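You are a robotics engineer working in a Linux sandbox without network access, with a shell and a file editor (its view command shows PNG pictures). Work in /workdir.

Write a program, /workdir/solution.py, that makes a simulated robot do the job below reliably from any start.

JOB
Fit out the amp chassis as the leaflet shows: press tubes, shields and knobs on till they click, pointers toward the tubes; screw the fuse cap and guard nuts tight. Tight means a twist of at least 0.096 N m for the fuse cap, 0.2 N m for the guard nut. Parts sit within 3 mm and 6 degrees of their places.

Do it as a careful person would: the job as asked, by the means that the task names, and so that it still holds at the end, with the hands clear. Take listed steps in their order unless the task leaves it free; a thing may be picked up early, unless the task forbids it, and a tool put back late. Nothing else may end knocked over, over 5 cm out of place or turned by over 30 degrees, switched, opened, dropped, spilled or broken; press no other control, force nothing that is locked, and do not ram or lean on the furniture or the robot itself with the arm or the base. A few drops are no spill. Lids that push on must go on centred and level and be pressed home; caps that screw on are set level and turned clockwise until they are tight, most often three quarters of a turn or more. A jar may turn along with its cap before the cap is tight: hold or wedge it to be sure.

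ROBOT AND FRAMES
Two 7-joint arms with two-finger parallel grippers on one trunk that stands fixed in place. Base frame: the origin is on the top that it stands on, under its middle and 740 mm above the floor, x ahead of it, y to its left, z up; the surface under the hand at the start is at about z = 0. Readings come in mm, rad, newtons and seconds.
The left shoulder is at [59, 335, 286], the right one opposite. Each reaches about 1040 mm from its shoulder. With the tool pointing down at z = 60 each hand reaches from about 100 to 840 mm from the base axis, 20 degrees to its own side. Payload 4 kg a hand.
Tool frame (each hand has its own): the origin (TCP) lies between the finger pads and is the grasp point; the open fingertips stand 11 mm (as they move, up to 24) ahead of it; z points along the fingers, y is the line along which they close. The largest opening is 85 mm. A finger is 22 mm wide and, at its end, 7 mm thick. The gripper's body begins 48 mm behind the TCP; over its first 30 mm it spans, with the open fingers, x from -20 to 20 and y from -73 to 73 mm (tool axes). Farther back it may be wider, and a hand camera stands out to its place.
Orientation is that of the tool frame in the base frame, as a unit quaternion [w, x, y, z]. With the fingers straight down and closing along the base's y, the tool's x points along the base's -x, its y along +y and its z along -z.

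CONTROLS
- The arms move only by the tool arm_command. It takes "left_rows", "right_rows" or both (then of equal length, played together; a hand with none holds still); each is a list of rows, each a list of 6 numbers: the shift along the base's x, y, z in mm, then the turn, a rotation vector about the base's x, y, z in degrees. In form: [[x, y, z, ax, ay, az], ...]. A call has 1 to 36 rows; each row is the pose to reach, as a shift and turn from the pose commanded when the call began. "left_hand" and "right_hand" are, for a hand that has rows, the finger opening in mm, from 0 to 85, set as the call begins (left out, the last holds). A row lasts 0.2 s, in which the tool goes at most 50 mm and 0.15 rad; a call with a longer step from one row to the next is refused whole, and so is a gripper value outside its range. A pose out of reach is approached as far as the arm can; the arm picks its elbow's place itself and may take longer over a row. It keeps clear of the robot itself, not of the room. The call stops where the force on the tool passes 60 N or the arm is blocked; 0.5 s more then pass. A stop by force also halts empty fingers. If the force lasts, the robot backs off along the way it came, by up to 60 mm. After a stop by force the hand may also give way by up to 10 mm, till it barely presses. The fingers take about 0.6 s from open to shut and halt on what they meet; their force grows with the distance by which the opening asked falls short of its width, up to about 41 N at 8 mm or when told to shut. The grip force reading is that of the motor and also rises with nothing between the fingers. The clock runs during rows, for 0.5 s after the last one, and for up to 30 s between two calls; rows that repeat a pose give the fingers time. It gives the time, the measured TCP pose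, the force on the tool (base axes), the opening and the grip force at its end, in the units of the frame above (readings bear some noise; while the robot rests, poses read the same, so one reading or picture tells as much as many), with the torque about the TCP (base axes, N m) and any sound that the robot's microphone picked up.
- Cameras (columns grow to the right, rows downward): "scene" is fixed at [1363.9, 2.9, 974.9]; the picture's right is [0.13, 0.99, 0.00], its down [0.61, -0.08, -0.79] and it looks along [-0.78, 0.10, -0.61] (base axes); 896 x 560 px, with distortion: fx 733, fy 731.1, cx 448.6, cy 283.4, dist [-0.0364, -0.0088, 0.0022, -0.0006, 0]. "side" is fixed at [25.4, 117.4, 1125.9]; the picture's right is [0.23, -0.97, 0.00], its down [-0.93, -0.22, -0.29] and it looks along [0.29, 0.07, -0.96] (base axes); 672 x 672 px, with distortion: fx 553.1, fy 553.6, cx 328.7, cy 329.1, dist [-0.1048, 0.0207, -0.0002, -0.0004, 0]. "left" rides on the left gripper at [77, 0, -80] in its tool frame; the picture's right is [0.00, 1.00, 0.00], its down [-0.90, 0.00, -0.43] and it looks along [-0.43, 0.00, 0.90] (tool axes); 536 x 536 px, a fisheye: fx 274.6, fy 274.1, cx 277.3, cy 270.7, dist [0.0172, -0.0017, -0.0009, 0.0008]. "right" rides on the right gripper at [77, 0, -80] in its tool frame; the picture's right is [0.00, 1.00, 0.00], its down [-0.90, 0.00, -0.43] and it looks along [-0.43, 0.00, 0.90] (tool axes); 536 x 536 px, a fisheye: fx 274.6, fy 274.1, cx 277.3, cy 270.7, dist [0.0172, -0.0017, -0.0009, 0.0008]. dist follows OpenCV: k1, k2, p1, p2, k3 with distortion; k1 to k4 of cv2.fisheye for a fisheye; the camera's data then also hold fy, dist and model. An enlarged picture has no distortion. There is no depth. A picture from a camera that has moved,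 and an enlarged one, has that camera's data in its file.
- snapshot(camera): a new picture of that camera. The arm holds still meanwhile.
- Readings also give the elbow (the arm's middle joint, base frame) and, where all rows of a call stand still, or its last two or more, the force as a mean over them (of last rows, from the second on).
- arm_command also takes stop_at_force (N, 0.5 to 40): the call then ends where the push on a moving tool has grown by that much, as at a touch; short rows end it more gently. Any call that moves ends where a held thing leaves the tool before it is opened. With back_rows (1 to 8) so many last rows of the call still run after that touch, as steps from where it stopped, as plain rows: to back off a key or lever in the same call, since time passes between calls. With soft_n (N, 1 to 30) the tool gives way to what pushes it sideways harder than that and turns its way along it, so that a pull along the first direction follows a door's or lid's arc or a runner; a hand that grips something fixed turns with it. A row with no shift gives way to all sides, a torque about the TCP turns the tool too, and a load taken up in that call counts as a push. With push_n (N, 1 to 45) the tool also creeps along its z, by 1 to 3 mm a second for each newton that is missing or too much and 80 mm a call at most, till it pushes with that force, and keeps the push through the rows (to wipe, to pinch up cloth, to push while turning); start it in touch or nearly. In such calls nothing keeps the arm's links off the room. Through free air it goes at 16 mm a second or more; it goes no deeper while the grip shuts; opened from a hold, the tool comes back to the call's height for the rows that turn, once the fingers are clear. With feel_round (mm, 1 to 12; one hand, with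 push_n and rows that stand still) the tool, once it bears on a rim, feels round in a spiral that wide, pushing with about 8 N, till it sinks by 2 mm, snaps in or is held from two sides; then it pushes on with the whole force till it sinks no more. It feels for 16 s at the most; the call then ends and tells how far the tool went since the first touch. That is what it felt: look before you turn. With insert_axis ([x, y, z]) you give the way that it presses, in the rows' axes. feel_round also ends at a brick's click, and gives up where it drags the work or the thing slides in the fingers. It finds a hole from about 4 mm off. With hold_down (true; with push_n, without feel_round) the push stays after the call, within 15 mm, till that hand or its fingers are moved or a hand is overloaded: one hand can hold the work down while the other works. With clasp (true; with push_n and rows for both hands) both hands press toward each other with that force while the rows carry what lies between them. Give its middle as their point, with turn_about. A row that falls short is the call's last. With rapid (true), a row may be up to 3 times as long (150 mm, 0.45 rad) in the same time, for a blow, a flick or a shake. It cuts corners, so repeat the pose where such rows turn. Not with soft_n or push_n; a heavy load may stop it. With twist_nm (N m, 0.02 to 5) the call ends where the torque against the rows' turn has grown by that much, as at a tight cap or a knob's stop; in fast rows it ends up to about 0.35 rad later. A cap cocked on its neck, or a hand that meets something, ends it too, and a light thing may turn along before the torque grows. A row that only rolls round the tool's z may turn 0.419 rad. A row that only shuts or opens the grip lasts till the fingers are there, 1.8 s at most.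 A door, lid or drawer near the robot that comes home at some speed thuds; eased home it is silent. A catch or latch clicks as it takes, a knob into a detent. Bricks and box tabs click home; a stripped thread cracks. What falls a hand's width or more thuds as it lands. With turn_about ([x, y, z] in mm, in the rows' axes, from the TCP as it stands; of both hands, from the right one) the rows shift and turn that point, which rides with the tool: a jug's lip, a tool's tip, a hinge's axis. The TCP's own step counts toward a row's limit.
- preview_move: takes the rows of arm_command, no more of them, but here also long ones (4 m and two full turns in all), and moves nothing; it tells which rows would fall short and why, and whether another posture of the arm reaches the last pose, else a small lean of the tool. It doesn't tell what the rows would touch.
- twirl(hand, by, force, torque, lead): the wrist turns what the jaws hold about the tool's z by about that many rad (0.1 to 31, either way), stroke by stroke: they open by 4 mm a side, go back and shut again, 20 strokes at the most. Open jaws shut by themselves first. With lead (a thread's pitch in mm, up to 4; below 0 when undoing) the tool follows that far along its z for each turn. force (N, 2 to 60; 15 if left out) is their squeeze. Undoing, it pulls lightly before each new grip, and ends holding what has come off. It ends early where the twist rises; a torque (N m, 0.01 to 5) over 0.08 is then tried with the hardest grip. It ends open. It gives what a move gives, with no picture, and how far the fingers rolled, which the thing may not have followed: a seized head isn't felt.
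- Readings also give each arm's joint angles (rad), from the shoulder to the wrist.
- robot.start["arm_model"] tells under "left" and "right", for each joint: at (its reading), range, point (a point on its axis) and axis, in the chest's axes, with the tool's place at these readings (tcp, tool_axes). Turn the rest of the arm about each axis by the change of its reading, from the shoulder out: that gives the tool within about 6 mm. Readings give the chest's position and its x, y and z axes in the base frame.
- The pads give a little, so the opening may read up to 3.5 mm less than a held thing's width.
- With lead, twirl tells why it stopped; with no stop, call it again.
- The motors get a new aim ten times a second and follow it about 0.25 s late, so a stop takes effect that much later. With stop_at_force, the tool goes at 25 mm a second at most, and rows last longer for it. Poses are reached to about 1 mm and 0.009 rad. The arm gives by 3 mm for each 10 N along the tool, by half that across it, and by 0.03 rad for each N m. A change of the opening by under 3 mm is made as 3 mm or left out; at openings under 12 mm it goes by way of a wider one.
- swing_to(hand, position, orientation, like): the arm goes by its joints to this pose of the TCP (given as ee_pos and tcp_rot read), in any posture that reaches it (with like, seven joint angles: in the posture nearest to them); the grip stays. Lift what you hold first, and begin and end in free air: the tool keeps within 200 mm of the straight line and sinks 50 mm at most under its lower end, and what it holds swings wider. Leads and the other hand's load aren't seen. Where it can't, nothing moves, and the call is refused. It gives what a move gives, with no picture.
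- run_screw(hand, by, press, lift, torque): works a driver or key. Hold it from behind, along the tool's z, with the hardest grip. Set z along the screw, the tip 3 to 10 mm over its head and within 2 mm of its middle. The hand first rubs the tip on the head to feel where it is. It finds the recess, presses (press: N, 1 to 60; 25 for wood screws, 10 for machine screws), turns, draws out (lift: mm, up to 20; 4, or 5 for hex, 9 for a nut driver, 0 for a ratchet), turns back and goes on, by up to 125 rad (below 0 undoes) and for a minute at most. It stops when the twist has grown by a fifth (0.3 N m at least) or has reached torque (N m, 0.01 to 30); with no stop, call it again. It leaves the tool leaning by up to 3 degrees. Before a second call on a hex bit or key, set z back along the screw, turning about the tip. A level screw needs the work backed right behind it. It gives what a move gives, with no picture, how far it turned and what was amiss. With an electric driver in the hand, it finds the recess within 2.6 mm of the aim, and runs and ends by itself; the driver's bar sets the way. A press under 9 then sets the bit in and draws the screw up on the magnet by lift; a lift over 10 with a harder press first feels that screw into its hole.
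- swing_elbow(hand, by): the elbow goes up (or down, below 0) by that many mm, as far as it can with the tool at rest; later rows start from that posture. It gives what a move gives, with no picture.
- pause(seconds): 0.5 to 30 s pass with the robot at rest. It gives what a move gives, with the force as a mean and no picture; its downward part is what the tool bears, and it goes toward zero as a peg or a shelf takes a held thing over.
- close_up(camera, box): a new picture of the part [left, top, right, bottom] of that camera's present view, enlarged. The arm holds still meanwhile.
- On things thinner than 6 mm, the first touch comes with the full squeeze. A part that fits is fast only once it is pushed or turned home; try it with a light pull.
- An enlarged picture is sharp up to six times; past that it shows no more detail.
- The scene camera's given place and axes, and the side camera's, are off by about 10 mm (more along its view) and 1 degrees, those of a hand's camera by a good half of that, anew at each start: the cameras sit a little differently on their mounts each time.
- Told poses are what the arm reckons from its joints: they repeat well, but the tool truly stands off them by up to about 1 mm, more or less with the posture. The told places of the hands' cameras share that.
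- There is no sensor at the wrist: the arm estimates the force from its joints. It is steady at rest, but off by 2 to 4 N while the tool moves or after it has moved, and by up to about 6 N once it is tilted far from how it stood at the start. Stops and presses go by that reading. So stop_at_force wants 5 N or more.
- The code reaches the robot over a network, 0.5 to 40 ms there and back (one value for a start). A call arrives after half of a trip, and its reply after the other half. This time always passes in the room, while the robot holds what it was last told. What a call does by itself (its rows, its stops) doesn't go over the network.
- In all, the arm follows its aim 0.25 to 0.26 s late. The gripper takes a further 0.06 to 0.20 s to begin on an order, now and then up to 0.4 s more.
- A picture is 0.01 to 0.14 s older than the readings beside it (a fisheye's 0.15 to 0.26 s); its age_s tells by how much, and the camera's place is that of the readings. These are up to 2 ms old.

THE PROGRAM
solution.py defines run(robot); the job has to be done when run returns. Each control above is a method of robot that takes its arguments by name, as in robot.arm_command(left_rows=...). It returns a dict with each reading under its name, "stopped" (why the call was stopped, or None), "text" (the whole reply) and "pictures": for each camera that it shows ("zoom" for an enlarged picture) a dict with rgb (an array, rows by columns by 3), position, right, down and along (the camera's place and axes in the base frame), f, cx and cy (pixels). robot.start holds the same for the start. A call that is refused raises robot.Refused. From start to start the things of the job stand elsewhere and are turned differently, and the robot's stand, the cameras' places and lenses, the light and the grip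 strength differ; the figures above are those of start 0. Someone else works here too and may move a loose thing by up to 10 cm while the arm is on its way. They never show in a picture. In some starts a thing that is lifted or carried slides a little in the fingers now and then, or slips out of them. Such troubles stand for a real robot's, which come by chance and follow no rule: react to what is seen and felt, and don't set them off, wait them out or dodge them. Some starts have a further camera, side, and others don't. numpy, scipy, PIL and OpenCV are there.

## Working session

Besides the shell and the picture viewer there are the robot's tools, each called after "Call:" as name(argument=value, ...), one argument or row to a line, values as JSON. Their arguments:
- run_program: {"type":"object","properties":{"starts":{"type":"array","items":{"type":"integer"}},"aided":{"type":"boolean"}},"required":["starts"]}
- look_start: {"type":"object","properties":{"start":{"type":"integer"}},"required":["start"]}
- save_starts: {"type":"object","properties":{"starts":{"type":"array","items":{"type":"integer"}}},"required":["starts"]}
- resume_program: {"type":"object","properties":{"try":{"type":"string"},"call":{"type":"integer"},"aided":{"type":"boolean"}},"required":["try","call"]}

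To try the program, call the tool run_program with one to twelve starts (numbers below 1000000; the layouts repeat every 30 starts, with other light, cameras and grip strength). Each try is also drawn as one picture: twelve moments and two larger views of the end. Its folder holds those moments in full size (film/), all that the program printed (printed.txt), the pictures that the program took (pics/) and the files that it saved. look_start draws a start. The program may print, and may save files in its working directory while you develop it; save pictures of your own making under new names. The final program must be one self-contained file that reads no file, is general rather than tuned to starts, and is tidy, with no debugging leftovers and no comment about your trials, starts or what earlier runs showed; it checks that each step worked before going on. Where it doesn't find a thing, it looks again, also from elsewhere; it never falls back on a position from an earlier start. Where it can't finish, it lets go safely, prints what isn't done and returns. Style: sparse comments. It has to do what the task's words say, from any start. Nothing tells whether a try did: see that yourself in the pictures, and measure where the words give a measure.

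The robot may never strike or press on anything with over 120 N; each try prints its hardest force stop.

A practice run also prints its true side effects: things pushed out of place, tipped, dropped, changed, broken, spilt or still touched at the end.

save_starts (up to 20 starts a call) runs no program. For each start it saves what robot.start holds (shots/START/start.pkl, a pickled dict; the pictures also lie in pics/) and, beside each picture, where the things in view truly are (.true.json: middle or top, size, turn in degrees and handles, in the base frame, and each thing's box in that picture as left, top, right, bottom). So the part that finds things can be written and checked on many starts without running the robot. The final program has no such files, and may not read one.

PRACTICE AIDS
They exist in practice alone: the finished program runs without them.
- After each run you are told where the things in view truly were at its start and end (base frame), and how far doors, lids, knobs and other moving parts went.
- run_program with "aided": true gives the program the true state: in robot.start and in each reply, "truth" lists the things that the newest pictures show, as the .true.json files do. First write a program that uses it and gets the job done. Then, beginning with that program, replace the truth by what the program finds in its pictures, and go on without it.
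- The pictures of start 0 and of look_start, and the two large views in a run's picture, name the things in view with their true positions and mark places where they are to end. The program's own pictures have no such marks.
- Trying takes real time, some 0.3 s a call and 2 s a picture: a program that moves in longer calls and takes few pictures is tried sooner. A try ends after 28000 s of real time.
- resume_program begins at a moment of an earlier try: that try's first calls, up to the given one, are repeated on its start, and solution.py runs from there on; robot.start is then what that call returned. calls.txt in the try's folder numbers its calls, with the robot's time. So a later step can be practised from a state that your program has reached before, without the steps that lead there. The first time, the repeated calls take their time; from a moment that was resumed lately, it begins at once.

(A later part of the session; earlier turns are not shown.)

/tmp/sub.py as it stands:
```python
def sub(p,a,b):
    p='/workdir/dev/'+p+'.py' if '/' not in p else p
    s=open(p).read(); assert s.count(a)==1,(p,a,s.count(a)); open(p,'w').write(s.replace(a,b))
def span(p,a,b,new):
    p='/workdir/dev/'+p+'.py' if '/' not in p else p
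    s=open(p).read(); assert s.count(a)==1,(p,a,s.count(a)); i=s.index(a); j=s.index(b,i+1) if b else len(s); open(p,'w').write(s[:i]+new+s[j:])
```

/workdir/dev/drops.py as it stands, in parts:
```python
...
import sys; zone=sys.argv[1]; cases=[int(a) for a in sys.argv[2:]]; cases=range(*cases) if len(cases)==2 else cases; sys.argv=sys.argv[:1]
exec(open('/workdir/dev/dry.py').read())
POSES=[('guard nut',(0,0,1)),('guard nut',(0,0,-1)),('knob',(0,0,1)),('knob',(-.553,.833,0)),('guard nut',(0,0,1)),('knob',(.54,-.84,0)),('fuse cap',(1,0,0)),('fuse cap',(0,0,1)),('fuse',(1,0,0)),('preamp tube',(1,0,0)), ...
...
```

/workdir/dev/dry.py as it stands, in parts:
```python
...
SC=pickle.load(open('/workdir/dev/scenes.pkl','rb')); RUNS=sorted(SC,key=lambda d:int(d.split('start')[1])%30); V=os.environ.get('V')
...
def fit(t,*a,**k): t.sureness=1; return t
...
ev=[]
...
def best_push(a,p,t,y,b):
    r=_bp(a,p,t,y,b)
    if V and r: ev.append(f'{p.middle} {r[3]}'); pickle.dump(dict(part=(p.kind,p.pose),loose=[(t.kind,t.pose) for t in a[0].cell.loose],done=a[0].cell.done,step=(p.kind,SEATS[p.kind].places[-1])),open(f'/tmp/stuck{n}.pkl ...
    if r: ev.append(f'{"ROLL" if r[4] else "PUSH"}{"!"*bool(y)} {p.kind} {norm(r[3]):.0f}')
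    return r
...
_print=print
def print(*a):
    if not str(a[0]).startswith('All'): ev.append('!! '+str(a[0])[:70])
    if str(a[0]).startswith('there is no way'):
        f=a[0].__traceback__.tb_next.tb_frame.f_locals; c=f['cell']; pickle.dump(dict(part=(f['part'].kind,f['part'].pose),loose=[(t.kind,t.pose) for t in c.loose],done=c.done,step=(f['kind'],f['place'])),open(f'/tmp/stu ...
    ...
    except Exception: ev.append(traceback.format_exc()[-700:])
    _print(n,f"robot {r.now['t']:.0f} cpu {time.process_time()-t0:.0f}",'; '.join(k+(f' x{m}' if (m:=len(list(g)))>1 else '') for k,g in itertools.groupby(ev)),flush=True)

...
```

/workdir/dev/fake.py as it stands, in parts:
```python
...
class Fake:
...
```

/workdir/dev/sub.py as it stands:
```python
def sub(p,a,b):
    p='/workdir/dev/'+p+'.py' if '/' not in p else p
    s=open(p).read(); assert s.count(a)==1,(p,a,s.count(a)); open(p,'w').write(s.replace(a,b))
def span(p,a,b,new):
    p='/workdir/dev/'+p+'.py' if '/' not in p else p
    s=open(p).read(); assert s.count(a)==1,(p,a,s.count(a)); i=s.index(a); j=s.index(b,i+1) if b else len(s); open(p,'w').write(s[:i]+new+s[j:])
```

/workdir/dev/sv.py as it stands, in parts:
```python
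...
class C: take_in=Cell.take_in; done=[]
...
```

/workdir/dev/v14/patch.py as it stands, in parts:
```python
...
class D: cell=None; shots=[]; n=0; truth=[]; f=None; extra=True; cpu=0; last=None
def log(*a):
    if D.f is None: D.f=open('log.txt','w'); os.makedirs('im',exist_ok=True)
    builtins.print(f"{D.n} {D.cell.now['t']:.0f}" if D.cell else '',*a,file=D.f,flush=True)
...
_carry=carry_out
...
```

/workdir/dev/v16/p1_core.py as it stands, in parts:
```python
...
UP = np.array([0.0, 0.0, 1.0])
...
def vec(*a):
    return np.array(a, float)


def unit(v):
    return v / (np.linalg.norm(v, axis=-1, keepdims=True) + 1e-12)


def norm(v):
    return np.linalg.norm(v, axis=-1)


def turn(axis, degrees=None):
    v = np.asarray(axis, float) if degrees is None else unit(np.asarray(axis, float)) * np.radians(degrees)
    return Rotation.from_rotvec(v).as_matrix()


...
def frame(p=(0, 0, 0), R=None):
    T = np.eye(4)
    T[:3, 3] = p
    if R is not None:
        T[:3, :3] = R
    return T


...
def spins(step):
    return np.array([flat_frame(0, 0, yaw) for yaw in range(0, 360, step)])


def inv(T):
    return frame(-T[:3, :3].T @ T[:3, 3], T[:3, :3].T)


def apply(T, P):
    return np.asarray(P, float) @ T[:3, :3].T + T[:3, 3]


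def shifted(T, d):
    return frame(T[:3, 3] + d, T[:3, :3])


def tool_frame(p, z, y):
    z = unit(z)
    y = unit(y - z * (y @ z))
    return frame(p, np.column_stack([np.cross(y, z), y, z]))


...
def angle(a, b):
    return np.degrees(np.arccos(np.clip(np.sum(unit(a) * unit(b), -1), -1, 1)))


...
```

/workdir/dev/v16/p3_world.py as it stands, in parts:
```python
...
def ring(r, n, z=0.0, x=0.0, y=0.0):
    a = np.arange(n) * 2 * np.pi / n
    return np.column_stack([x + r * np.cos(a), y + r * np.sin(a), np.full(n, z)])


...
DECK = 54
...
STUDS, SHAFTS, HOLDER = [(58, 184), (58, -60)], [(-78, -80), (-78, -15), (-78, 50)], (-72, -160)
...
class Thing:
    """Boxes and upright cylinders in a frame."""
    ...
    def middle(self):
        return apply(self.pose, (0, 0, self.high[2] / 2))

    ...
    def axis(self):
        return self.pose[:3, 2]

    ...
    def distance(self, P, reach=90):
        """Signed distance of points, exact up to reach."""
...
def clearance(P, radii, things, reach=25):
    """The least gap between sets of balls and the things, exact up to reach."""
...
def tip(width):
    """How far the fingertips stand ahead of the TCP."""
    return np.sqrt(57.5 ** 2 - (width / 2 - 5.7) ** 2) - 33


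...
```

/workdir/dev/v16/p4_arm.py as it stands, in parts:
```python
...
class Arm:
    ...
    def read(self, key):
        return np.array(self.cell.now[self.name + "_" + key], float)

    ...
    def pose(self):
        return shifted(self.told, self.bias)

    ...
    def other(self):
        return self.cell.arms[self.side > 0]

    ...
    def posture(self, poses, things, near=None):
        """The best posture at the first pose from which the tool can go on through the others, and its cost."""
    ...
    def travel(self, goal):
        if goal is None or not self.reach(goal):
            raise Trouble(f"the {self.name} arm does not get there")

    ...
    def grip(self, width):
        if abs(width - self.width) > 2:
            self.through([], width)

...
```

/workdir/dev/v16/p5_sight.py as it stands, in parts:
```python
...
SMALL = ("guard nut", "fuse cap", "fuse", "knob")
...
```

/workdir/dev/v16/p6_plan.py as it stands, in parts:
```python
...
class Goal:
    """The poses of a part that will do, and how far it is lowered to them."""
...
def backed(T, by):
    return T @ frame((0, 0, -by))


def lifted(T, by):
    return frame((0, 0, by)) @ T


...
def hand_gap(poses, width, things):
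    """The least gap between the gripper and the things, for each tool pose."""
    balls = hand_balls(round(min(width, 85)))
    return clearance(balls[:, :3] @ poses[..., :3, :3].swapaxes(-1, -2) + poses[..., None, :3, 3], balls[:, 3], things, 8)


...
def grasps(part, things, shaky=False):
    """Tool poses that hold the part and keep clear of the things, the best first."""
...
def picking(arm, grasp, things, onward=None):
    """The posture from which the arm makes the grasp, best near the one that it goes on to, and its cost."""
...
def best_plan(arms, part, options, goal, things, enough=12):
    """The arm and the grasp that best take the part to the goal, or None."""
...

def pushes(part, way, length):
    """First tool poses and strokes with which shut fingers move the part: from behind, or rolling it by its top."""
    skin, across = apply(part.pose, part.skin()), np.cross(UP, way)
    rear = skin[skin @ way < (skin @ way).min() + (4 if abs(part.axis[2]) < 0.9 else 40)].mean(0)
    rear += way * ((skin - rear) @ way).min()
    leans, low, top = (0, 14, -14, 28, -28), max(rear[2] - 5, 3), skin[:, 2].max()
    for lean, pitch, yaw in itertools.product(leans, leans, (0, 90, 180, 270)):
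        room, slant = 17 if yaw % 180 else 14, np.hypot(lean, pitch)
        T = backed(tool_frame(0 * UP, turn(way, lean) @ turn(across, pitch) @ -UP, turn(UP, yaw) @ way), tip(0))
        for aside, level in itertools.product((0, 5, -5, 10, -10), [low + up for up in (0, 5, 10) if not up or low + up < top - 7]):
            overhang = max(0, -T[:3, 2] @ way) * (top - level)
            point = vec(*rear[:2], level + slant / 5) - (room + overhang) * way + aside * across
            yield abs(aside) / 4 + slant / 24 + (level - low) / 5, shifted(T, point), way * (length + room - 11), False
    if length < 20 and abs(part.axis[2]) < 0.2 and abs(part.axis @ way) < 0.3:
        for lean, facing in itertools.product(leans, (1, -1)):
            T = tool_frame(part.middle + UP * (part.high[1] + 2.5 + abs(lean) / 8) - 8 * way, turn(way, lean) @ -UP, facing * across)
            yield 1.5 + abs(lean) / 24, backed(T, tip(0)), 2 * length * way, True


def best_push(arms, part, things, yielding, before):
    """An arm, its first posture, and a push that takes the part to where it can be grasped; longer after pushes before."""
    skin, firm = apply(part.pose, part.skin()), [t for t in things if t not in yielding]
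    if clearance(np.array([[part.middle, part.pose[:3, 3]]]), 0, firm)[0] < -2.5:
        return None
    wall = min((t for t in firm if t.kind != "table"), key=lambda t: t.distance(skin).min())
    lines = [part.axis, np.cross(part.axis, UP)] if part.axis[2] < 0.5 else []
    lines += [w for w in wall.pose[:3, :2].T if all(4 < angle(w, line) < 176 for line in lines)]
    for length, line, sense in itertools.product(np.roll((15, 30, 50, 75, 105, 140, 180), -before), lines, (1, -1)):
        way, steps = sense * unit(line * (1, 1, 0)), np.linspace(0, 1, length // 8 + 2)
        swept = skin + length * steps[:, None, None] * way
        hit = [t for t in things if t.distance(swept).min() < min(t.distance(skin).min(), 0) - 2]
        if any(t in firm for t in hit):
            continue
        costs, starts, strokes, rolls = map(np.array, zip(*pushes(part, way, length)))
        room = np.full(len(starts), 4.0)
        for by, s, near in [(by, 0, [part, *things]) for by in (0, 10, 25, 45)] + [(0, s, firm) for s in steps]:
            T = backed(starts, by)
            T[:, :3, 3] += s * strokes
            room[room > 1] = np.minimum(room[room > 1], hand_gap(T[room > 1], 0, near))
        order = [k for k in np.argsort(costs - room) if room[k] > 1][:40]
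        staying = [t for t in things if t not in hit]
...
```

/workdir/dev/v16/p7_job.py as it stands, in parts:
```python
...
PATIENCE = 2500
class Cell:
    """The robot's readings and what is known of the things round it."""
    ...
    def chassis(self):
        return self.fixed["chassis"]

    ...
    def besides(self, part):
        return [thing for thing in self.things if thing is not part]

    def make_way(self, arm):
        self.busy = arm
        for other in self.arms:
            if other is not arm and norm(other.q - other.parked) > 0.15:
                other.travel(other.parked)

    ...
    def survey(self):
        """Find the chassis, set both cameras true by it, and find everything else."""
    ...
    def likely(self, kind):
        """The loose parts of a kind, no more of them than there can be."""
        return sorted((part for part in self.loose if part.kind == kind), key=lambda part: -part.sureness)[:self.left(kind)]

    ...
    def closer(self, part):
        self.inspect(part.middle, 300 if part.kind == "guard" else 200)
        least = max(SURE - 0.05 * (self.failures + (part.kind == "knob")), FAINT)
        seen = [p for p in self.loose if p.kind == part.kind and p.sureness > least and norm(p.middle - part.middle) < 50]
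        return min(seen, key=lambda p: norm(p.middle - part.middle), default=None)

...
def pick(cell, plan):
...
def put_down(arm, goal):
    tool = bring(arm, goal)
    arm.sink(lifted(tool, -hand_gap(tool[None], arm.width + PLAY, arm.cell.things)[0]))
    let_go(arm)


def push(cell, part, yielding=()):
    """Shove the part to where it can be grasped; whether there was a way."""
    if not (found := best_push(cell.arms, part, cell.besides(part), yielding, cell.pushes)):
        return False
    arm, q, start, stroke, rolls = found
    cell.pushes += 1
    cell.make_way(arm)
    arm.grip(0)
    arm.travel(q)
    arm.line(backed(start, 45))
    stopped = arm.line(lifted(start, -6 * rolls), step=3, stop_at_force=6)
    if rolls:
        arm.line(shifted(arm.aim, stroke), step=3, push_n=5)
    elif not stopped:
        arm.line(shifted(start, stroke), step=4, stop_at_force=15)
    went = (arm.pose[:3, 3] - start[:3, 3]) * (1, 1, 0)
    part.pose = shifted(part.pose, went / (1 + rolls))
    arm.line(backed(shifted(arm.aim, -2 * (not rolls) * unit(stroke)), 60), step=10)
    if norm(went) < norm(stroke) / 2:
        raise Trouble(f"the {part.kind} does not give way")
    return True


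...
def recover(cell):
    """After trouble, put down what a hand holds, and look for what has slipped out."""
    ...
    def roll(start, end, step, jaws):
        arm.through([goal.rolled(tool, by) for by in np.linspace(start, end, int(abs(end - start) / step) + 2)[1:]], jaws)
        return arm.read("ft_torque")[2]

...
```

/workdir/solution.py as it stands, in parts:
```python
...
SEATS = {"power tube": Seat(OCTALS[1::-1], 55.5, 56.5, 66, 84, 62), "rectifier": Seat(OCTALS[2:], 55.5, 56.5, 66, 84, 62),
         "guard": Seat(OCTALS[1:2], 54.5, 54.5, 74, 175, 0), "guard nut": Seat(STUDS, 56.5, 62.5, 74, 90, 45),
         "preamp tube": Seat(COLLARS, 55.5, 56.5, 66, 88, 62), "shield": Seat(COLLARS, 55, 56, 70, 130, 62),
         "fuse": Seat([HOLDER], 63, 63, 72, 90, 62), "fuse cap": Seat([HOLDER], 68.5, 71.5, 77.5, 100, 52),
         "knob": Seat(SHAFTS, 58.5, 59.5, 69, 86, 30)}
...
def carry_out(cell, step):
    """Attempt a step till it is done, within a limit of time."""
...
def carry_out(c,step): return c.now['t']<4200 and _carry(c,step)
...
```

View /workdir/view/drag.png

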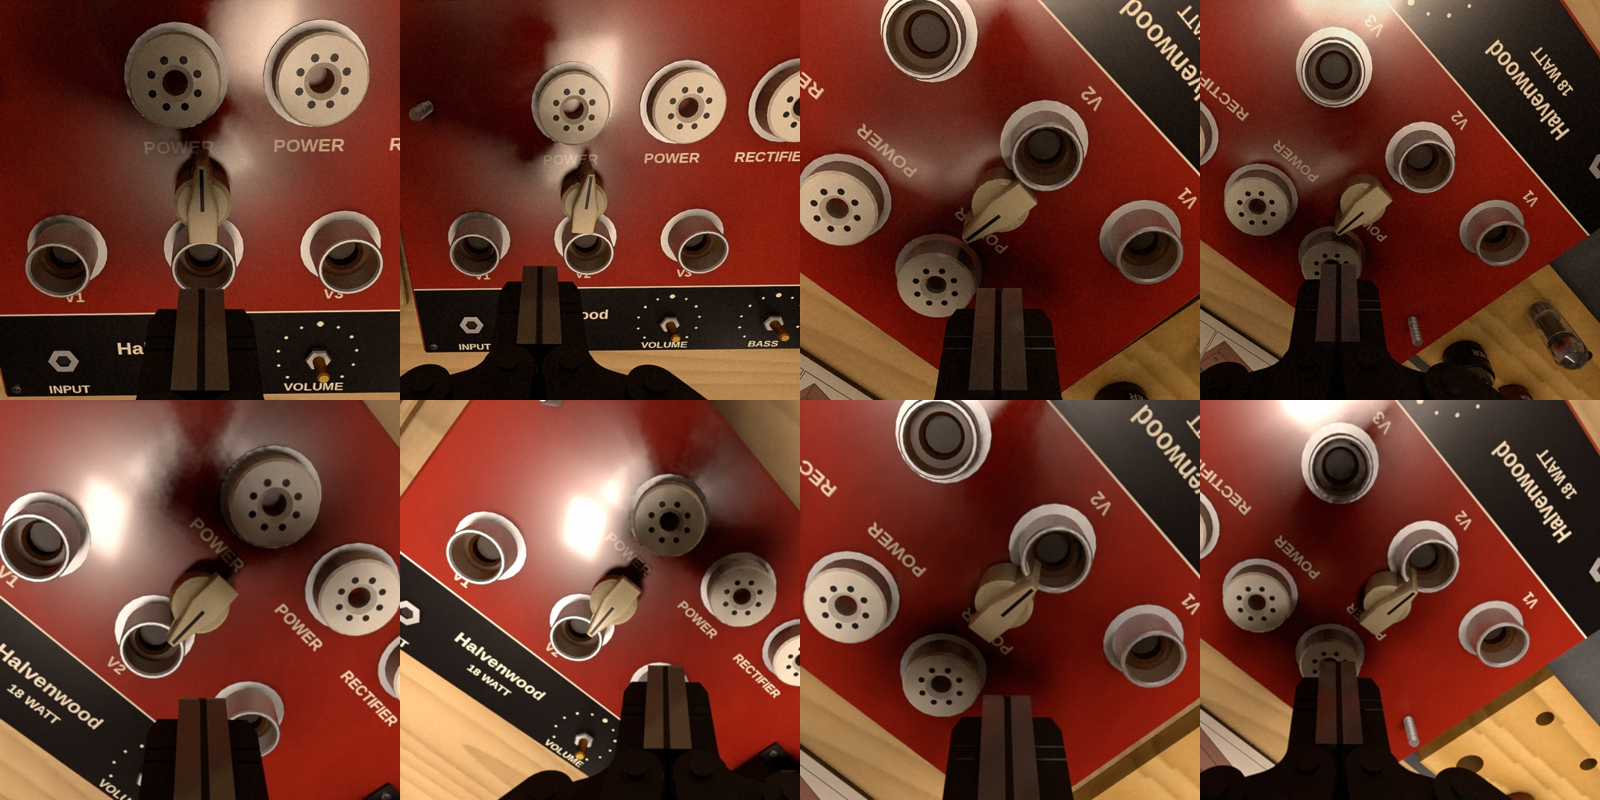

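```bash
cd /workdir/dev
python3 - <<'E'
exec(open('/workdir/dev/sub.py').read())
span('p6_plan','def pushes(part, way, length):',None,'''def pushes(part, way, length):
    """Costs, first tool poses, strokes and ways in which shut fingers move the part: from behind, or bearing on its top."""
    skin, across = apply(part.pose, part.skin()), np.cross(UP, way)
    rear = skin[skin @ way < (skin @ way).min() + (4 if abs(part.axis[2]) < 0.9 else 40)].mean(0)
    rear += way * ((skin - rear) @ way).min()
    leans, low, top = (0, 14, -14, 28, -28), max(rear[2] - 5, 3), skin[:, 2].max()
    drags = abs(part.axis[2]) > 0.98 or abs(part.axis @ way) > 0.98 or part.kind == "knob"
    for lean, pitch, yaw in itertools.product(leans, leans, (0, 90, 180, 270)):
        room, slant = 17 if yaw % 180 else 14, np.hypot(lean, pitch)
        T = backed(tool_frame(0 * UP, turn(way, lean) @ turn(across, pitch) @ -UP, turn(UP, yaw) @ way), tip(0))
        for aside, level in itertools.product((0, 5, -5, 10, -10), [low + up for up in (0, 5, 10) if not up or low + up < top - 7]):
            overhang = max(0, -T[:3, 2] @ way) * (top - level)
            point = vec(*rear[:2], level + slant / 5) - (room + overhang) * way + aside * across
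            yield abs(aside) / 4 + slant / 24 + (level - low) / 5, shifted(T, point), way * (length + room - 11), "shove"
        # The lowest edge of the fingertips bears on the part.
        corners = apply(T, list(itertools.product((-11, 11), (-7.5, 7.5), [tip(0)])))
        edge = corners[corners[:, 2] < corners[:, 2].min() + 0.5].mean(0)
        for aside in np.vstack([0 * UP, ring(min(4 if slant else 9, part.high[1] / 1.3), 8)]) if drags and not lean * pitch else ():
            point = vec(*part.middle[:2], top + 2.5) + aside - edge
            yield 2 + slant / 14 + norm(aside) / 6 + 6 * (part.kind == "knob"), shifted(T, point), way * length, "drag"
    if length < 20 and abs(part.axis[2]) < 0.2 and abs(part.axis @ way) < 0.3:
        for lean, facing in itertools.product(leans, (1, -1)):
            T = tool_frame(part.middle + UP * (part.high[1] + 2.5 + abs(lean) / 8) - 8 * way, turn(way, lean) @ -UP, facing * across)
            yield 1.5 + abs(lean) / 24, backed(T, tip(0)), 2 * length * way, "roll"


def best_push(arms, part, things, yielding, before):
    """An arm, its first posture, and a push that takes the part to where it can be grasped; longer after pushes before."""
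    skin, firm = apply(part.pose, part.skin()), [t for t in things if t not in yielding]
    if clearance(np.array([[part.middle, part.pose[:3, 3]]]), 0, firm)[0] < -2.5:
        return None
    wall = min((t for t in firm if t.kind != "table"), key=lambda t: t.distance(skin).min())
    lines = [part.axis, np.cross(part.axis, UP)] if abs(part.axis[2]) < 0.9 else []
    lines += [w for w in wall.pose[:3, :2].T if all(4 < angle(w, line) < 176 for line in lines)]
    oblique = [turn(UP, by) @ lines[0] for by in (45, 135, 22, 68, 112, 158)] * (part.kind in SMALL)
    lengths = np.roll((15, 30, 50, 75, 105, 140, 180), -before)
    for length, line, sense in [*itertools.product(lengths, lines, (1, -1)), *itertools.product(lengths, oblique, (1, -1))]:
        way, steps = sense * unit(line * (1, 1, 0)), np.linspace(0, 1, length // 8 + 2)
        swept = skin + length * steps[:, None, None] * way
        hit = [t for t in things if t.distance(swept).min() < min(t.distance(skin).min(), 0) - 2]
        if any(t in firm for t in hit):
            continue
        costs, starts, strokes, manners = map(np.array, zip(*pushes(part, way, length)))
        room = np.full(len(starts), 4.0)
        for by, s, near in [(by, 0, [part, *things]) for by in (0, 10, 25, 45)] + [(0, s, firm) for s in steps]:
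            T = backed(starts, by)
            T[:, :3, 3] += s * strokes - 3 * (near is firm) * (manners == "drag")[:, None] * UP
            room[room > 1] = np.minimum(room[room > 1], hand_gap(T[room > 1], 0, near))
        order = [k for k in np.argsort(costs - room) if room[k] > 1][:40]
        staying = [t for t in things if t not in hit]
        after = grasps(Thing(part.kind, shifted(part.pose, length * way)), staying)[:60] if order else []
        if sum(picking(arm, grasp, staying + arm.other.aside)[1] < np.inf for grasp in after for arm in arms) < 4:
            continue
        for k, arm in itertools.product(order, arms):
            end = shifted(starts[k], strokes[k])
            q = arm.posture([backed(starts[k], 60), starts[k], end, backed(end, 60)], things + arm.other.aside)[0]
            if q is not None:
                return arm, q, starts[k], strokes[k], manners[k]
    return None
''')
span('p7_job','    arm, q, start, stroke, rolls = found','    if norm(went) < norm(stroke) / 2:','''    arm, q, start, stroke, manner = found
    cell.pushes += 1
    cell.make_way(arm)
    arm.grip(0)
    arm.travel(q)
    arm.line(backed(start, 45))
    stopped = arm.line(lifted(start, -7 * (manner != "shove")), step=3, stop_at_force=6)
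    if manner == "roll":
        arm.line(shifted(arm.aim, stroke), step=3, push_n=5)
    elif manner == "drag":
        arm.line(lifted(arm.aim, -2.2 * stopped))
        arm.line(shifted(arm.aim, stroke), step=4, stop_at_force=15)
    elif not stopped:
        arm.line(shifted(start, stroke), step=4, stop_at_force=15)
    went = (arm.pose[:3, 3] - start[:3, 3]) * (1, 1, 0)
    part.pose = shifted(part.pose, went / (1 + (manner == "roll")))
    arm.line(backed(shifted(arm.aim, -2 * (manner == "shove") * unit(stroke)), 60), step=10)
''')
sub('p7_job','"""Shove the part to where it can be grasped; whether there was a way."""','"""Shove, drag or roll the part to where it can be grasped; whether there was a way."""')
sub('dry','''f'{"ROLL" if r[4] else "PUSH"}''','''f'{r[4].upper()}''')
E
grep -n "^SMALL\|^STANDING\|SMALL =" p*.py
A=$(grep -h BAD /tmp/dk0.txt | awk '{print $1}' | tr '\n' ' '); B=$(grep -h BAD /tmp/dk1.txt | awk '{print $1}' | tr '\n' ' '); (timeout 560 python3 drops.py deck $A > /tmp/a.txt 2>&1; timeout 300 python3 drops.py table 27 132 164 170 >> /tmp/a.txt 2>&1 ) & timeout 560 python3 drops.py deck $B > /tmp/b.txt 2>&1; wait; cut -c1-200 /tmp/a.txt /tmp/b.txt
```

```text
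p5_sight.py:130:SMALL = ("guard nut", "fuse cap", "fuse", "knob")
p5_sight.py:244:STANDING = ("shield", "guard nut", "fuse cap", "knob", "guard")
2 OK  knob [ 0.  0. 10.] [-40. 126.  64.] robot 143 cpu 3 DRAG knob 30
15 OK  knob [ 0.  0. 10.] [-31. -17.  64.] robot 238 cpu 6 DRAG knob 15; PUT knob t0>0 s0 w32
18 OK  knob [7. 7. 0.] [23. -3. 66.] robot 215 cpu 9 DRAG knob 15; PUT knob t90>0 s106 w30
29 OK  knob [-1. 10.  0.] [ 0. 18. 67.] robot 309 cpu 10 DRAG knob 30; PUT knob t90>125 s90 w21; PUT knob t125>0 s101 w33
32 BAD fuse cap [-10.   3.   0.] [ 23. 135.  66.] robot 48 cpu 33 !! there is no way to take the next part
33 OK  fuse cap [ 0.  0. 10.] [ 14. 163.  65.] robot 95 cpu 5 DRAG fuse cap 15
40 OK  guard nut [  0.   0. -10.] [ 38. 169.  60.] robot 327 cpu 13 DRAG guard nut 15; PUT guard nut t180>180 s172 w25; PUT guard nut t180>82 s132 w25; PUT guard nut t90>0 s90 w25
41 BAD knob [ 0.  0. 10.] [ 46. 144.  64.] robot 44 cpu 22 !! there is no way to take the next part
42 BAD knob [-3. -9.  0.] [-16. 134.  67.] robot 40 cpu 13 !! there is no way to take the next part
27 OK  guard nut [  0.   0. -10.] [  18. -294.    6.] robot 195 cpu 19 DRAG guard nut 140; PUT guard nut t180>82 s124 w25; PUT guard nut t90>0 s90 w25
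132 BAD knob [ 0.  0. 10.] [119. 139.  10.] robot 42 cpu 8 !! there is no way to take the next part
164 OK  fuse [-6.  8.  0.] [117. -68.   3.] robot 133 cpu 8 SHOVE fuse 33
170 OK  guard nut [  0.   0. -10.] [ -74. -334.    6.] robot 190 cpu 14 DRAG guard nut 50; PUT guard nut t180>82 s140 w25; PUT guard nut t90>0 s90 w25
85 OK  fuse cap [ 0.  0. 10.] [ -6. -15.  65.] robot 137 cpu 6 DRAG fuse cap 15
93 OK  knob [ 0.  0. 10.] [  9. -16.  64.] robot 242 cpu 18 DRAG knob 50; PUT knob t0>0 s0 w32
96 BAD knob [8. 5. 0.] [15. 80. 66.] robot 32 cpu 24 !! there is no way to take the next part
99 BAD fuse [-2. 10.  0.] [20. 43. 57.] robot 25 cpu 14 !! there is no way to take the next part
105 OK  guard nut [  0.   0. -10.] [ -21. -118.   60.] robot 342 cpu 9 DRAG guard nut 15; PUT guard nut t180>82 s124 w25; PUT guard nut t90>0 s82 w25
106 BAD knob [ 0.  0. 10.] [ 43. -40.  64.] robot 39 cpu 16 !! there is no way to take the next part
107 OK  knob [ -1. -10.   0.] [-6. -9. 67.] robot 324 cpu 43 DRAG knob 30; PUT knob t90>125 s90 w21; PUT knob t125>0 s109 w33
109 OK  knob [10. -0.  0.] [11. 17. 66.] robot 242 cpu 21 DRAG knob 30; PUT knob t90>90 s90 w21; PUT knob t90>0 s90 w30
112 BAD fuse [ -2. -10.   0.] [-50. -91.  57.] robot 41 cpu 16 !! there is no way to take the next part
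117 OK  guard nut [ 0.  0. 10.] [ -22. -127.   60.] robot 149 cpu 5 DRAG guard nut 15
122 OK  knob [ 3. 10.  0.] [-62. -39.  66.] robot 208 cpu 8 DRAG knob 30; PUT knob t90>0 s58 w30
146 OK  knob [-5.  8.  0.] [-30. -21.  67.] robot 314 cpu 13 DRAG knob 30; PUT knob t90>125 s90 w21; PUT knob t125>0 s101 w33
150 BAD fuse cap [ 0.  0. 10.] [37. 93. 65.] robot 36 cpu 12 !! there is no way to take the next part
151 BAD fuse [-4. -9.  0.] [-34.  69.  57.] robot 41 cpu 13 !! there is no way to take the next part
```

```bash
cd /workdir/dev; cat > x6.py <<'E'
# pocket practice: drag a nut or cap against the transformer, then let the program fetch it; knob drag tests
D.extra=False
class Fetched(Exception): pass
def insert(cell,arm,kind,goal): raise Fetched(arm,goal)
def force_drag(c,part,to,depth=2.3,lean=0):
    part=c.closer(part); things=c.besides(part); top=apply(part.pose,part.skin())[:,2].max(); way=(to-part.middle)*(1,1,0); best=[]
    for yaw,arm,l,back in itertools.product(range(0,360,15),c.arms,(0,14,-14) if part.kind!='knob' else (lean,),(0,4,8)):
        T=backed(tool_frame(vec(*part.middle[:2],top+2.5+abs(l)/6)-back*unit(way),turn(turn(UP,yaw)@vec(0,1,0),l)@-UP,turn(UP,yaw)@vec(0,1,0)),tip(0)); E=shifted(T,way-3*UP)
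        if hand_gap(np.array([T,E,backed(T,40),backed(E,40)]),0,things).min()>.5: best.append((abs(l)/5+back/4,yaw,arm,T,E))
    best=[(k+e,arm,q,T) for k,_,arm,T,E in sorted(best,key=lambda b:b[:2])[:30] for q,e in [arm.posture([backed(T,60),T,E,backed(E,60)],things+arm.other.aside)] if q is not None]
    if not best: builtins.print('noway',part.kind); return part
    _,arm,q,T=min(best,key=lambda b:b[0]); c.make_way(arm); arm.grip(0); arm.travel(q); arm.line(backed(T,45)); arm.line(lifted(T,-7),step=3,stop_at_force=6); arm.line(lifted(arm.aim,-depth)); f=arm.read('force')[2]
    arm.line(shifted(arm.aim,way),step=4,stop_at_force=15); arm.line(backed(arm.aim,60),step=10); a=part.middle; part.pose=shifted(part.pose,way/2); part=c.closer(part)
    builtins.print(part.kind,f'F{f:.0f} want {norm(way):.0f} went {(part.middle-a)@unit(way):.0f} t{angle(part.axis,UP):.0f}',apply(inv(c.chassis.pose),part.middle)); return part
def job(robot):
    c=Cell(robot); c.survey(); C=c.chassis.pose
    def attempt(f,*a):
        try: return f(*a)
        except Trouble as e: log('!!',e); recover(c)
    def onto(part,at):
        part=c.closer(part); g=Goal(C@frame((*at,DECK))@spins(15),slant=110); plan=best_plan(c.arms,part,c.grasps(part),g,c.besides(part))
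        if plan: pick(c,plan); put_down(plan.arm,g); return part
    def fetch(p,step):
        c.loose=[t for t in c.loose if t.kind!=p.kind or t is p]; t=c.now['t']
        try: builtins.print('NOT fetched',_carry(c,step))
        except Fetched as f: builtins.print('fetched',p.kind,round(c.now['t']-t),'s pushes',c.pushes,'failures',c.failures); return f.args[0]
    def back(arm,at):
        part=arm.held; put_down(arm,Goal(C@frame((*at,DECK))@spins(15),slant=110)); return part
    p=attempt(onto,c.likely('guard nut')[0],(32,-70))
    for to,nxt in (((19,-104),(-66,-118)),((-25,-118),None)):
        p=p and attempt(force_drag,c,p,apply(C,(*to,0))); arm=p and fetch(p,('guard nut',STUDS[0]))
        p=arm and (attempt(back,arm,nxt) if nxt else recover(c))
    p=attempt(onto,c.likely('knob')[0],(8,-2))
    for to,depth,lean in (((-16,-2),2.3,0),((-30,10),4.5,0),((-5,-5),2.3,14),((15,-5),1.3,0)): p=p and attempt(force_drag,c,p,apply(C,(*to,0)),depth,lean)
_run=job; PATIENCE=400
E
python3 build.py ../net3.pkl 20 dev x6.py
```

```text
88070 185195
```

Call:
run_program(
  starts=[99,95],
  aided=true,
)

```text
start 99: the program ran to its end; ended at 461 s after 229 calls; force stops 0; side effects: none; picture: runs/031_start99/film.png
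truly, at the start (base frame, mm): amp chassis middle [325.0, -180.0, 66.0], turned -90.0 degrees; tube guard middle [369.0, -594.0, 66.0], turned -1.0 degrees; fuse middle [402.0, -468.0, 24.0], turned -91.0 degrees; rectifier tube middle [392.0, 165.0, 62.0], turned -90.0 degrees; power tube middle [481.0, 216.0, 16.0], turned 90.0 degrees; power tube middle [538.0, 140.0, 16.0], turned 166.0 degrees; guard nut middle [459.0, -417.0, 7.0], turned 165.0 degrees; guard nut middle [498.0, -540.0, 15.0], turned -75.0 degrees; preamp tube middle [325.0, 230.0, 47.0], turned -90.0 degrees; preamp tube middle [467.0, 56.0, 10.0], turned -15.0 degrees; preamp tube middle [266.0, 58.0, 16.0], turned -152.0 degrees; tube shield middle [281.0, 205.0, 24.0], turned -6.0 degrees; tube shield middle [100.0, 160.0, 16.0], turned 121.0 degrees; tube shield middle [147.0, 120.0, 16.0], turned -34.0 degrees; fuse cap middle [414.0, -520.0, 20.0], turned -6.0 degrees; pointer knob middle [277.0, -444.0, 19.0], turned 151.0 degrees
truly, at the end (base frame, mm): amp chassis middle [325.0, -180.0, 66.0], turned -90.0 degrees; tube guard middle [369.0, -594.0, 66.0], turned -1.0 degrees; fuse middle [402.0, -468.0, 24.0], turned -91.0 degrees; rectifier tube middle [392.0, 165.0, 62.0], turned -90.0 degrees; power tube middle [481.0, 216.0, 16.0], turned 90.0 degrees; power tube middle [538.0, 140.0, 16.0], turned 166.0 degrees; guard nut middle [130.0, -180.0, 7.0], turned -157.0 degrees; guard nut middle [498.0, -540.0, 15.0], turned -75.0 degrees; preamp tube middle [325.0, 230.0, 47.0], turned -90.0 degrees; preamp tube middle [467.0, 56.0, 10.0], turned -15.0 degrees; preamp tube middle [266.0, 58.0, 16.0], turned -152.0 degrees; tube shield middle [281.0, 205.0, 24.0], turned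 -6.0 degrees; tube shield middle [100.0, 160.0, 16.0], turned 121.0 degrees; tube shield middle [147.0, 120.0, 16.0], turned -34.0 degrees; fuse cap middle [414.0, -520.0, 20.0], turned -6.0 degrees; pointer knob middle [277.0, -444.0, 19.0], turned 151.0 degrees
noway guard nut
fetched guard nut 26 s pushes 0 failures 0
knob F3 want 23 went 12 t0 [-4.4 -2.2 64.6]
knob F9 want 28 went 2 t0 [-6.  -0.1 64.6]
knob F4 want 5 went 1 t0 [-5.5 -1.4 64.6]
knob F2 want 21 went 3 t0 [-2.1 -2.5 64.6]

start 95: the program ran to its end; ended at 760 s after 326 calls; force stops 0; side effects: none; picture: runs/031_start95/film.png
truly, at the start (base frame, mm): amp chassis middle [329.0, 13.0, 66.0], turned -91.0 degrees; tube guard middle [374.0, -390.0, 66.0], turned 0.0 degrees; fuse middle [405.0, -263.0, 24.0], turned -90.0 degrees; rectifier tube middle [398.0, 362.0, 62.0], turned -91.0 degrees; power tube middle [432.0, 473.0, 24.0], turned -153.0 degrees; power tube middle [397.0, 297.0, 57.0], turned -91.0 degrees; guard nut middle [502.0, -322.0, 15.0], turned 159.0 degrees; guard nut middle [450.0, -338.0, 15.0], turned -67.0 degrees; preamp tube middle [285.0, 260.0, 17.0], turned -153.0 degrees; preamp tube middle [518.0, 293.0, 10.0], turned -35.0 degrees; preamp tube middle [330.0, 299.0, 47.0], turned -91.0 degrees; tube shield middle [288.0, 441.0, 24.0], turned 171.0 degrees; tube shield middle [241.0, 372.0, 24.0], turned -52.0 degrees; tube shield middle [230.0, 267.0, 24.0], turned 154.0 degrees; fuse cap middle [423.0, -292.0, 20.0], turned 175.0 degrees; pointer knob middle [244.0, -304.0, 19.0], turned -72.0 degrees
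truly, at the end (base frame, mm): amp chassis middle [329.0, 13.0, 66.0], turned -91.0 degrees; tube guard middle [374.0, -390.0, 66.0], turned 0.0 degrees; fuse middle [405.0, -263.0, 24.0], turned -90.0 degrees; rectifier tube middle [398.0, 362.0, 62.0], turned -91.0 degrees; power tube middle [432.0, 473.0, 24.0], turned -153.0 degrees; power tube middle [397.0, 297.0, 57.0], turned -91.0 degrees; guard nut middle [129.0, -108.0, 7.0], turned -165.0 degrees; guard nut middle [450.0, -338.0, 15.0], turned -67.0 degrees; preamp tube middle [285.0, 260.0, 17.0], turned -153.0 degrees; preamp tube middle [518.0, 293.0, 10.0], turned -35.0 degrees; preamp tube middle [330.0, 299.0, 47.0], turned -91.0 degrees; tube shield middle [288.0, 441.0, 24.0], turned 171.0 degrees; tube shield middle [241.0, 372.0, 24.0], turned -52.0 degrees; tube shield middle [230.0, 267.0, 24.0], turned 154.0 degrees; fuse cap middle [423.0, -292.0, 20.0], turned 175.0 degrees; pointer knob middle [244.0, -304.0, 19.0], turned -72.0 degrees
noway guard nut
fetched guard nut 26 s pushes 0 failures 0
guard nut F4 want 42 went 45 t0 [ -22.  -117.1   60.6]
fetched guard nut 156 s pushes 2 failures 0
knob F5 want 23 went 7 t0 [ 0.2 -3.  64.6]
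knob F10 want 33 went 11 t0 [-11.4  -4.6  64.6]
knob F3 want 7 went 3 t0 [-8.2 -5.3 64.6]
knob F2 want 23 went 5 t0 [-3.6 -5.1 64.6]
```

```bash
cd /workdir/dev
cp v16/solution.py ../solution.py
python3 - <<'E'
exec(open('/workdir/dev/sub.py').read())
sub('p6_plan','''    drags = abs(part.axis[2]) > 0.98 or abs(part.axis @ way) > 0.98 or part.kind == "knob"
''','''    drags = part.kind != "knob" and max(abs(part.axis[2]), abs(part.axis @ way)) > 0.98
''')
sub('p6_plan',' + norm(aside) / 6 + 6 * (part.kind == "knob"), ',' + norm(aside) / 6, ')
E
cat > pocket.py <<'E'
# pocket.py layout kind x y [x y ...]: dry run of an upright part at chassis places
import sys; a=sys.argv[1:]; sys.argv=sys.argv[:1]
exec(open('/workdir/dev/dry.py').read())
n=int(a[0]); kind=a[1]; steps=[(k,p) for k,s in SEATS.items() for p in s.places]; step=[s for s in steps if s[0]==kind][-1]
for x,y in np.array(a[2:],float).reshape(-1,2):
    L=SC[RUNS[n]]; c=Cell(Fake(n)); c.survey(); c.done=steps[:steps.index(step)]; c.loose=[p for p in c.loose if list(SEATS).index(p.kind)>list(SEATS).index(kind)]
    c.loose.append(fit(Thing(kind,c.chassis.pose@frame((x,y,DECK))))); ev.clear(); t0=time.process_time()
    try: carry_out(c,step)
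    except KeyError: pass
    _print(x,y,step in c.done,f"cpu {time.process_time()-t0:.0f}",'; '.join(ev)[:200],flush=True)
E
python3 pocket.py 9 "guard nut" 22 -106 19 -104 15 -104 8 -106 30 -104 45 -104 -15 -110 -8 -107 20 -80 20 -50 20 -30 & grep -E "==|!!|push" ../runs/031_start95/log.txt | sed -n '20,60p' | cut -c1-190; wait
```

```text
181 434    swing l make_room push [ 302.4 -117.9  212.8] d [ 0.1  0.2 -0.4] F [ 0.3 -0.7 -1.5] Mz-0.03 w0.0  
182 435    swing l make_room push [ 302.2 -117.8  153.3] d [-0.1  0.3  0.1] F [-0.9 -0.8  0. ] Mz-0.06 w0.0  
183 436    arm_c l make_room push [ 302.4 -114.4  138.6] d [-0.   0.1 -0. ] F [-0.9 -1.2 -1. ] Mz0.01 w0.0  
184 440    arm_c l make_room push [ 302.6 -104.    91.3] d [-0.  -0.4  3.4] F [-0.3  0.   0.7] Mz0.04 w0.0 stopped in row 18 (left hand): the force on the tool changed by as much as was aske
185 441    arm_c l make_room push [ 302.6 -104.    91.3] d [0.  0.  2.2] F [-0.7  0.8  3.9] Mz0.03 w0.0  
186 442    arm_c l make_room push [ 302.1 -119.5   92.1] d [-0.2 -0.5  3. ] F [-1.   0.7  5.3] Mz0.09 w0.0  
187 444    arm_c l make_room push [ 301.7 -134.2  147.6] d [-0.2 -0.6  0.3] F [ 0.4 -1.  -0.4] Mz-0.04 w0.0  
187 444 == install guard nut (58, 184)
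197 470 == closer guard nut [ 304.9 -118.1   60.6] -> [ 305.5 -110.7   60.6] t0.0 err[ 0.5  1.3 -0.4] dt0.0 s0.73
197 470 == relocate guard nut
197 470 == relocated False
197 470 == push guard nut ('left', array([ 299.1, -117.1,   93.8]), array([-30. ,   0.6,   0. ]), np.str_('drag'))
198 485    swing r push make_way [ 132.3 -687.4  402.9] d [ 0.2 -0.1 -0.1] F [ 0.4 -0.4 -0.1] Mz-0.11 w33.7  cpu3
199 489    swing l make_room push [494.7 411.7 321.8] d [-0.1 -0.6  0. ] F [-0.2 -1.1 -0.8] Mz0.01 w0.0  
200 493    swing l make_room push [ 298.9 -117.4  213.4] d [-0.2 -0.3 -0.5] F [-0.6  0.5 -0.5] Mz-0.09 w0.0  
201 494    swing l make_room push [ 299.3 -117.1  153.4] d [ 0.2 -0.  -0.5] F [-0.4  0.1 -0.9] Mz0.00 w0.0  
202 495    arm_c l make_room push [ 298.4 -117.1  138.5] d [-0.7 -0.  -0.4] F [-0.5  0.1 -1.5] Mz0.11 w0.0  
203 500    arm_c l make_room push [ 298.6 -117.4   91.3] d [-0.5 -0.3  4.4] F [-0.2  0.6 -0.2] Mz-0.03 w0.0 stopped in row 18 (left hand): the force on the tool changed by as much as was ask
204 500    arm_c l make_room push [ 298.7 -117.4   91.3] d [0.1 0.  2.2] F [-1.3  0.7  3. ] Mz-0.01 w0.0  
205 502    arm_c l make_room push [ 270.  -117.4   91.3] d [ 1.4 -0.6  2.2] F [ 2.4 -1.5  3.9] Mz-0.03 w0.0  
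206 504    arm_c l make_room push [ 269.1 -116.9  149.7] d [0.5 0.  0.6] F [-0.8 -0.5 -1. ] Mz-0.12 w0.0  
206 504 == install guard nut (58, 184)
216 527 == closer guard nut [ 276.4 -111.    60.6] -> [ 277.5 -109.7   60.6] t0.0 err[ 0.5  1.3 -0.4] dt0.0 s0.75
216 527 == pick right slant0 w25 open39 tilt0 cost2.7 hold [ 0.   0.  28.1]
227 556 == release lean20 tilt20
236 573 == closer knob [ 355.1 -245.3   18.6] -> [ 357.9 -243.2   18.6] t0.0 s0.61
236 573 == pick right slant0 w11 open25 tilt0 cost2.3 hold [ 0.  0. 39.]
248 600 == release lean0 tilt0
259 634 == closer knob [337.6  12.   64.9] -> [337.4  15.3  64.6] t0.0 s0.59
272 662 == closer knob [325.6  12.2  64.6] -> [330.2  13.8  64.6] t0.0 s0.53
278 671 == closer knob [330.   10.8  64.6] -> [330.9  13.9  64.6] t0.0 s0.52
290 695 == closer knob [315.4  17.7  64.6] -> [318.9  12.4  64.6] t0.0 s0.58
296 704 == closer knob [318.4   9.5  64.6] -> [318.7  12.1  64.6] t0.0 s0.51
308 727 == closer knob [321.4   9.1  64.6] -> [322.2  11.6  64.6] t0.0 s0.55
314 738 == closer knob [321.5   8.7  64.6] -> [322.2  11.5  64.6] t0.0 s0.55
326 760 == closer knob [333.1   8.6  64.6] -> [326.9  11.7  64.6] t0.0 s0.52
22.0 -106.0 False cpu 16 !! there is no way to take the next part
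19.0 -104.0 False cpu 15 !! there is no way to take the next part
15.0 -104.0 False cpu 11 !! there is no way to take the next part
8.0 -106.0 False cpu 16 !! there is no way to take the next part
30.0 -104.0 False cpu 16 !! there is no way to take the next part
45.0 -104.0 True cpu 8 DRAG guard nut 50
-15.0 -110.0 False cpu 14 !! there is no way to take the next part
-8.0 -107.0 False cpu 18 !! there is no way to take the next part
20.0 -80.0 True cpu 7 DRAG guard nut 50
20.0 -50.0 False cpu 22 !! there is no way to take the next part
20.0 -30.0 True cpu 14 SHOVE guard nut 21; SHOVE guard nut 18; PUT guard nut t0>0 s15 w25
```

```bash
cd /workdir/dev; python3 - <<'E'
exec(open('/workdir/dev/sub.py').read())
sub('p6_plan','''        for aside in np.vstack([0 * UP, ring(min(4 if slant else 9, part.high[1] / 1.3), 8)]) if drags and not lean * pitch else ():
''','''        reaches = [min(4, part.high[1] / 2)] if slant else [6, 13] if abs(part.axis[2]) > 0.5 else [6]
        for aside in np.vstack([0 * UP, *[ring(by, 8) for by in reaches]]) if drags and not lean * pitch else ():
''')
sub('p6_plan','''def best_push(arms, part, things, yielding, before):
    """An arm, its first posture, and a push that takes the part to where it can be grasped; longer after pushes before."""
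''','''def openness(point, things):
    return clearance(point + vec(25, 70)[:, None, None] * UP, 0, things, 60).sum()


def best_push(arms, part, things, yielding, before):
    """An arm, its first posture, and a push that takes the part to where it can be grasped; longer after pushes before.
    As a last resort other parts may yield, and a more open place will do."""
''')
sub('p6_plan','''        if sum(picking(arm, grasp, staying + arm.other.aside)[1] < np.inf for grasp in after for arm in arms) < 4:
''','''        freer = yielding and openness(part.middle + length * way, firm) > openness(part.middle, firm) + 12
        if not freer and sum(picking(arm, grasp, staying + arm.other.aside)[1] < np.inf for grasp in after for arm in arms) < 4:
''')
sub('p7_job','-2.2 * stopped','-3.3 * stopped')
E
python3 pocket.py 9 "guard nut" 22 -106 19 -104 15 -104 30 -104 -15 -110 20 -50 15 -15 > /tmp/a.txt & python3 drops.py deck 2 15 18 29 93 107 109 122 146 106 112 151 > /tmp/b.txt; wait; cut -c1-220 /tmp/a.txt /tmp/b.txt
```

```text
22.0 -106.0 False cpu 19 !! there is no way to take the next part
19.0 -104.0 False cpu 17 !! there is no way to take the next part
15.0 -104.0 False cpu 13 !! there is no way to take the next part
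30.0 -104.0 True cpu 10 DRAG guard nut 75
-15.0 -110.0 False cpu 15 !! there is no way to take the next part
20.0 -50.0 False cpu 25 !! there is no way to take the next part
15.0 -15.0 True cpu 9 DRAG guard nut 15; PUT guard nut t0>0 s38 w25
2 BAD knob [ 0.  0. 10.] [-40. 126.  64.] robot 39 cpu 25 !! there is no way to take the next part
15 OK  knob [ 0.  0. 10.] [-31. -17.  64.] robot 275 cpu 17 SHOVE! knob 21; SHOVE knob 18; PUT knob t0>0 s15 w32
18 BAD knob [7. 7. 0.] [23. -3. 66.] robot 39 cpu 22 !! there is no way to take the next part
29 BAD knob [-1. 10.  0.] [ 0. 18. 67.] robot 37 cpu 33 !! there is no way to take the next part
93 BAD knob [ 0.  0. 10.] [  9. -16.  64.] robot 39 cpu 24 !! there is no way to take the next part
107 BAD knob [ -1. -10.   0.] [-6. -9. 67.] robot 60 cpu 48 !! there is no way to take the next part
109 BAD knob [10. -0.  0.] [11. 17. 66.] robot 39 cpu 23 !! there is no way to take the next part
122 OK  knob [ 3. 10.  0.] [-62. -39.  66.] robot 204 cpu 10 SHOVE knob 33; PUT knob t90>0 s50 w30
146 BAD knob [-5.  8.  0.] [-30. -21.  67.] robot 43 cpu 27 !! there is no way to take the next part
106 BAD knob [ 0.  0. 10.] [ 43. -40.  64.] robot 39 cpu 13 !! there is no way to take the next part
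112 BAD fuse [ -2. -10.   0.] [-50. -91.  57.] robot 41 cpu 18 !! there is no way to take the next part
151 BAD fuse [-4. -9.  0.] [-34.  69.  57.] robot 41 cpu 14 !! there is no way to take the next part
```

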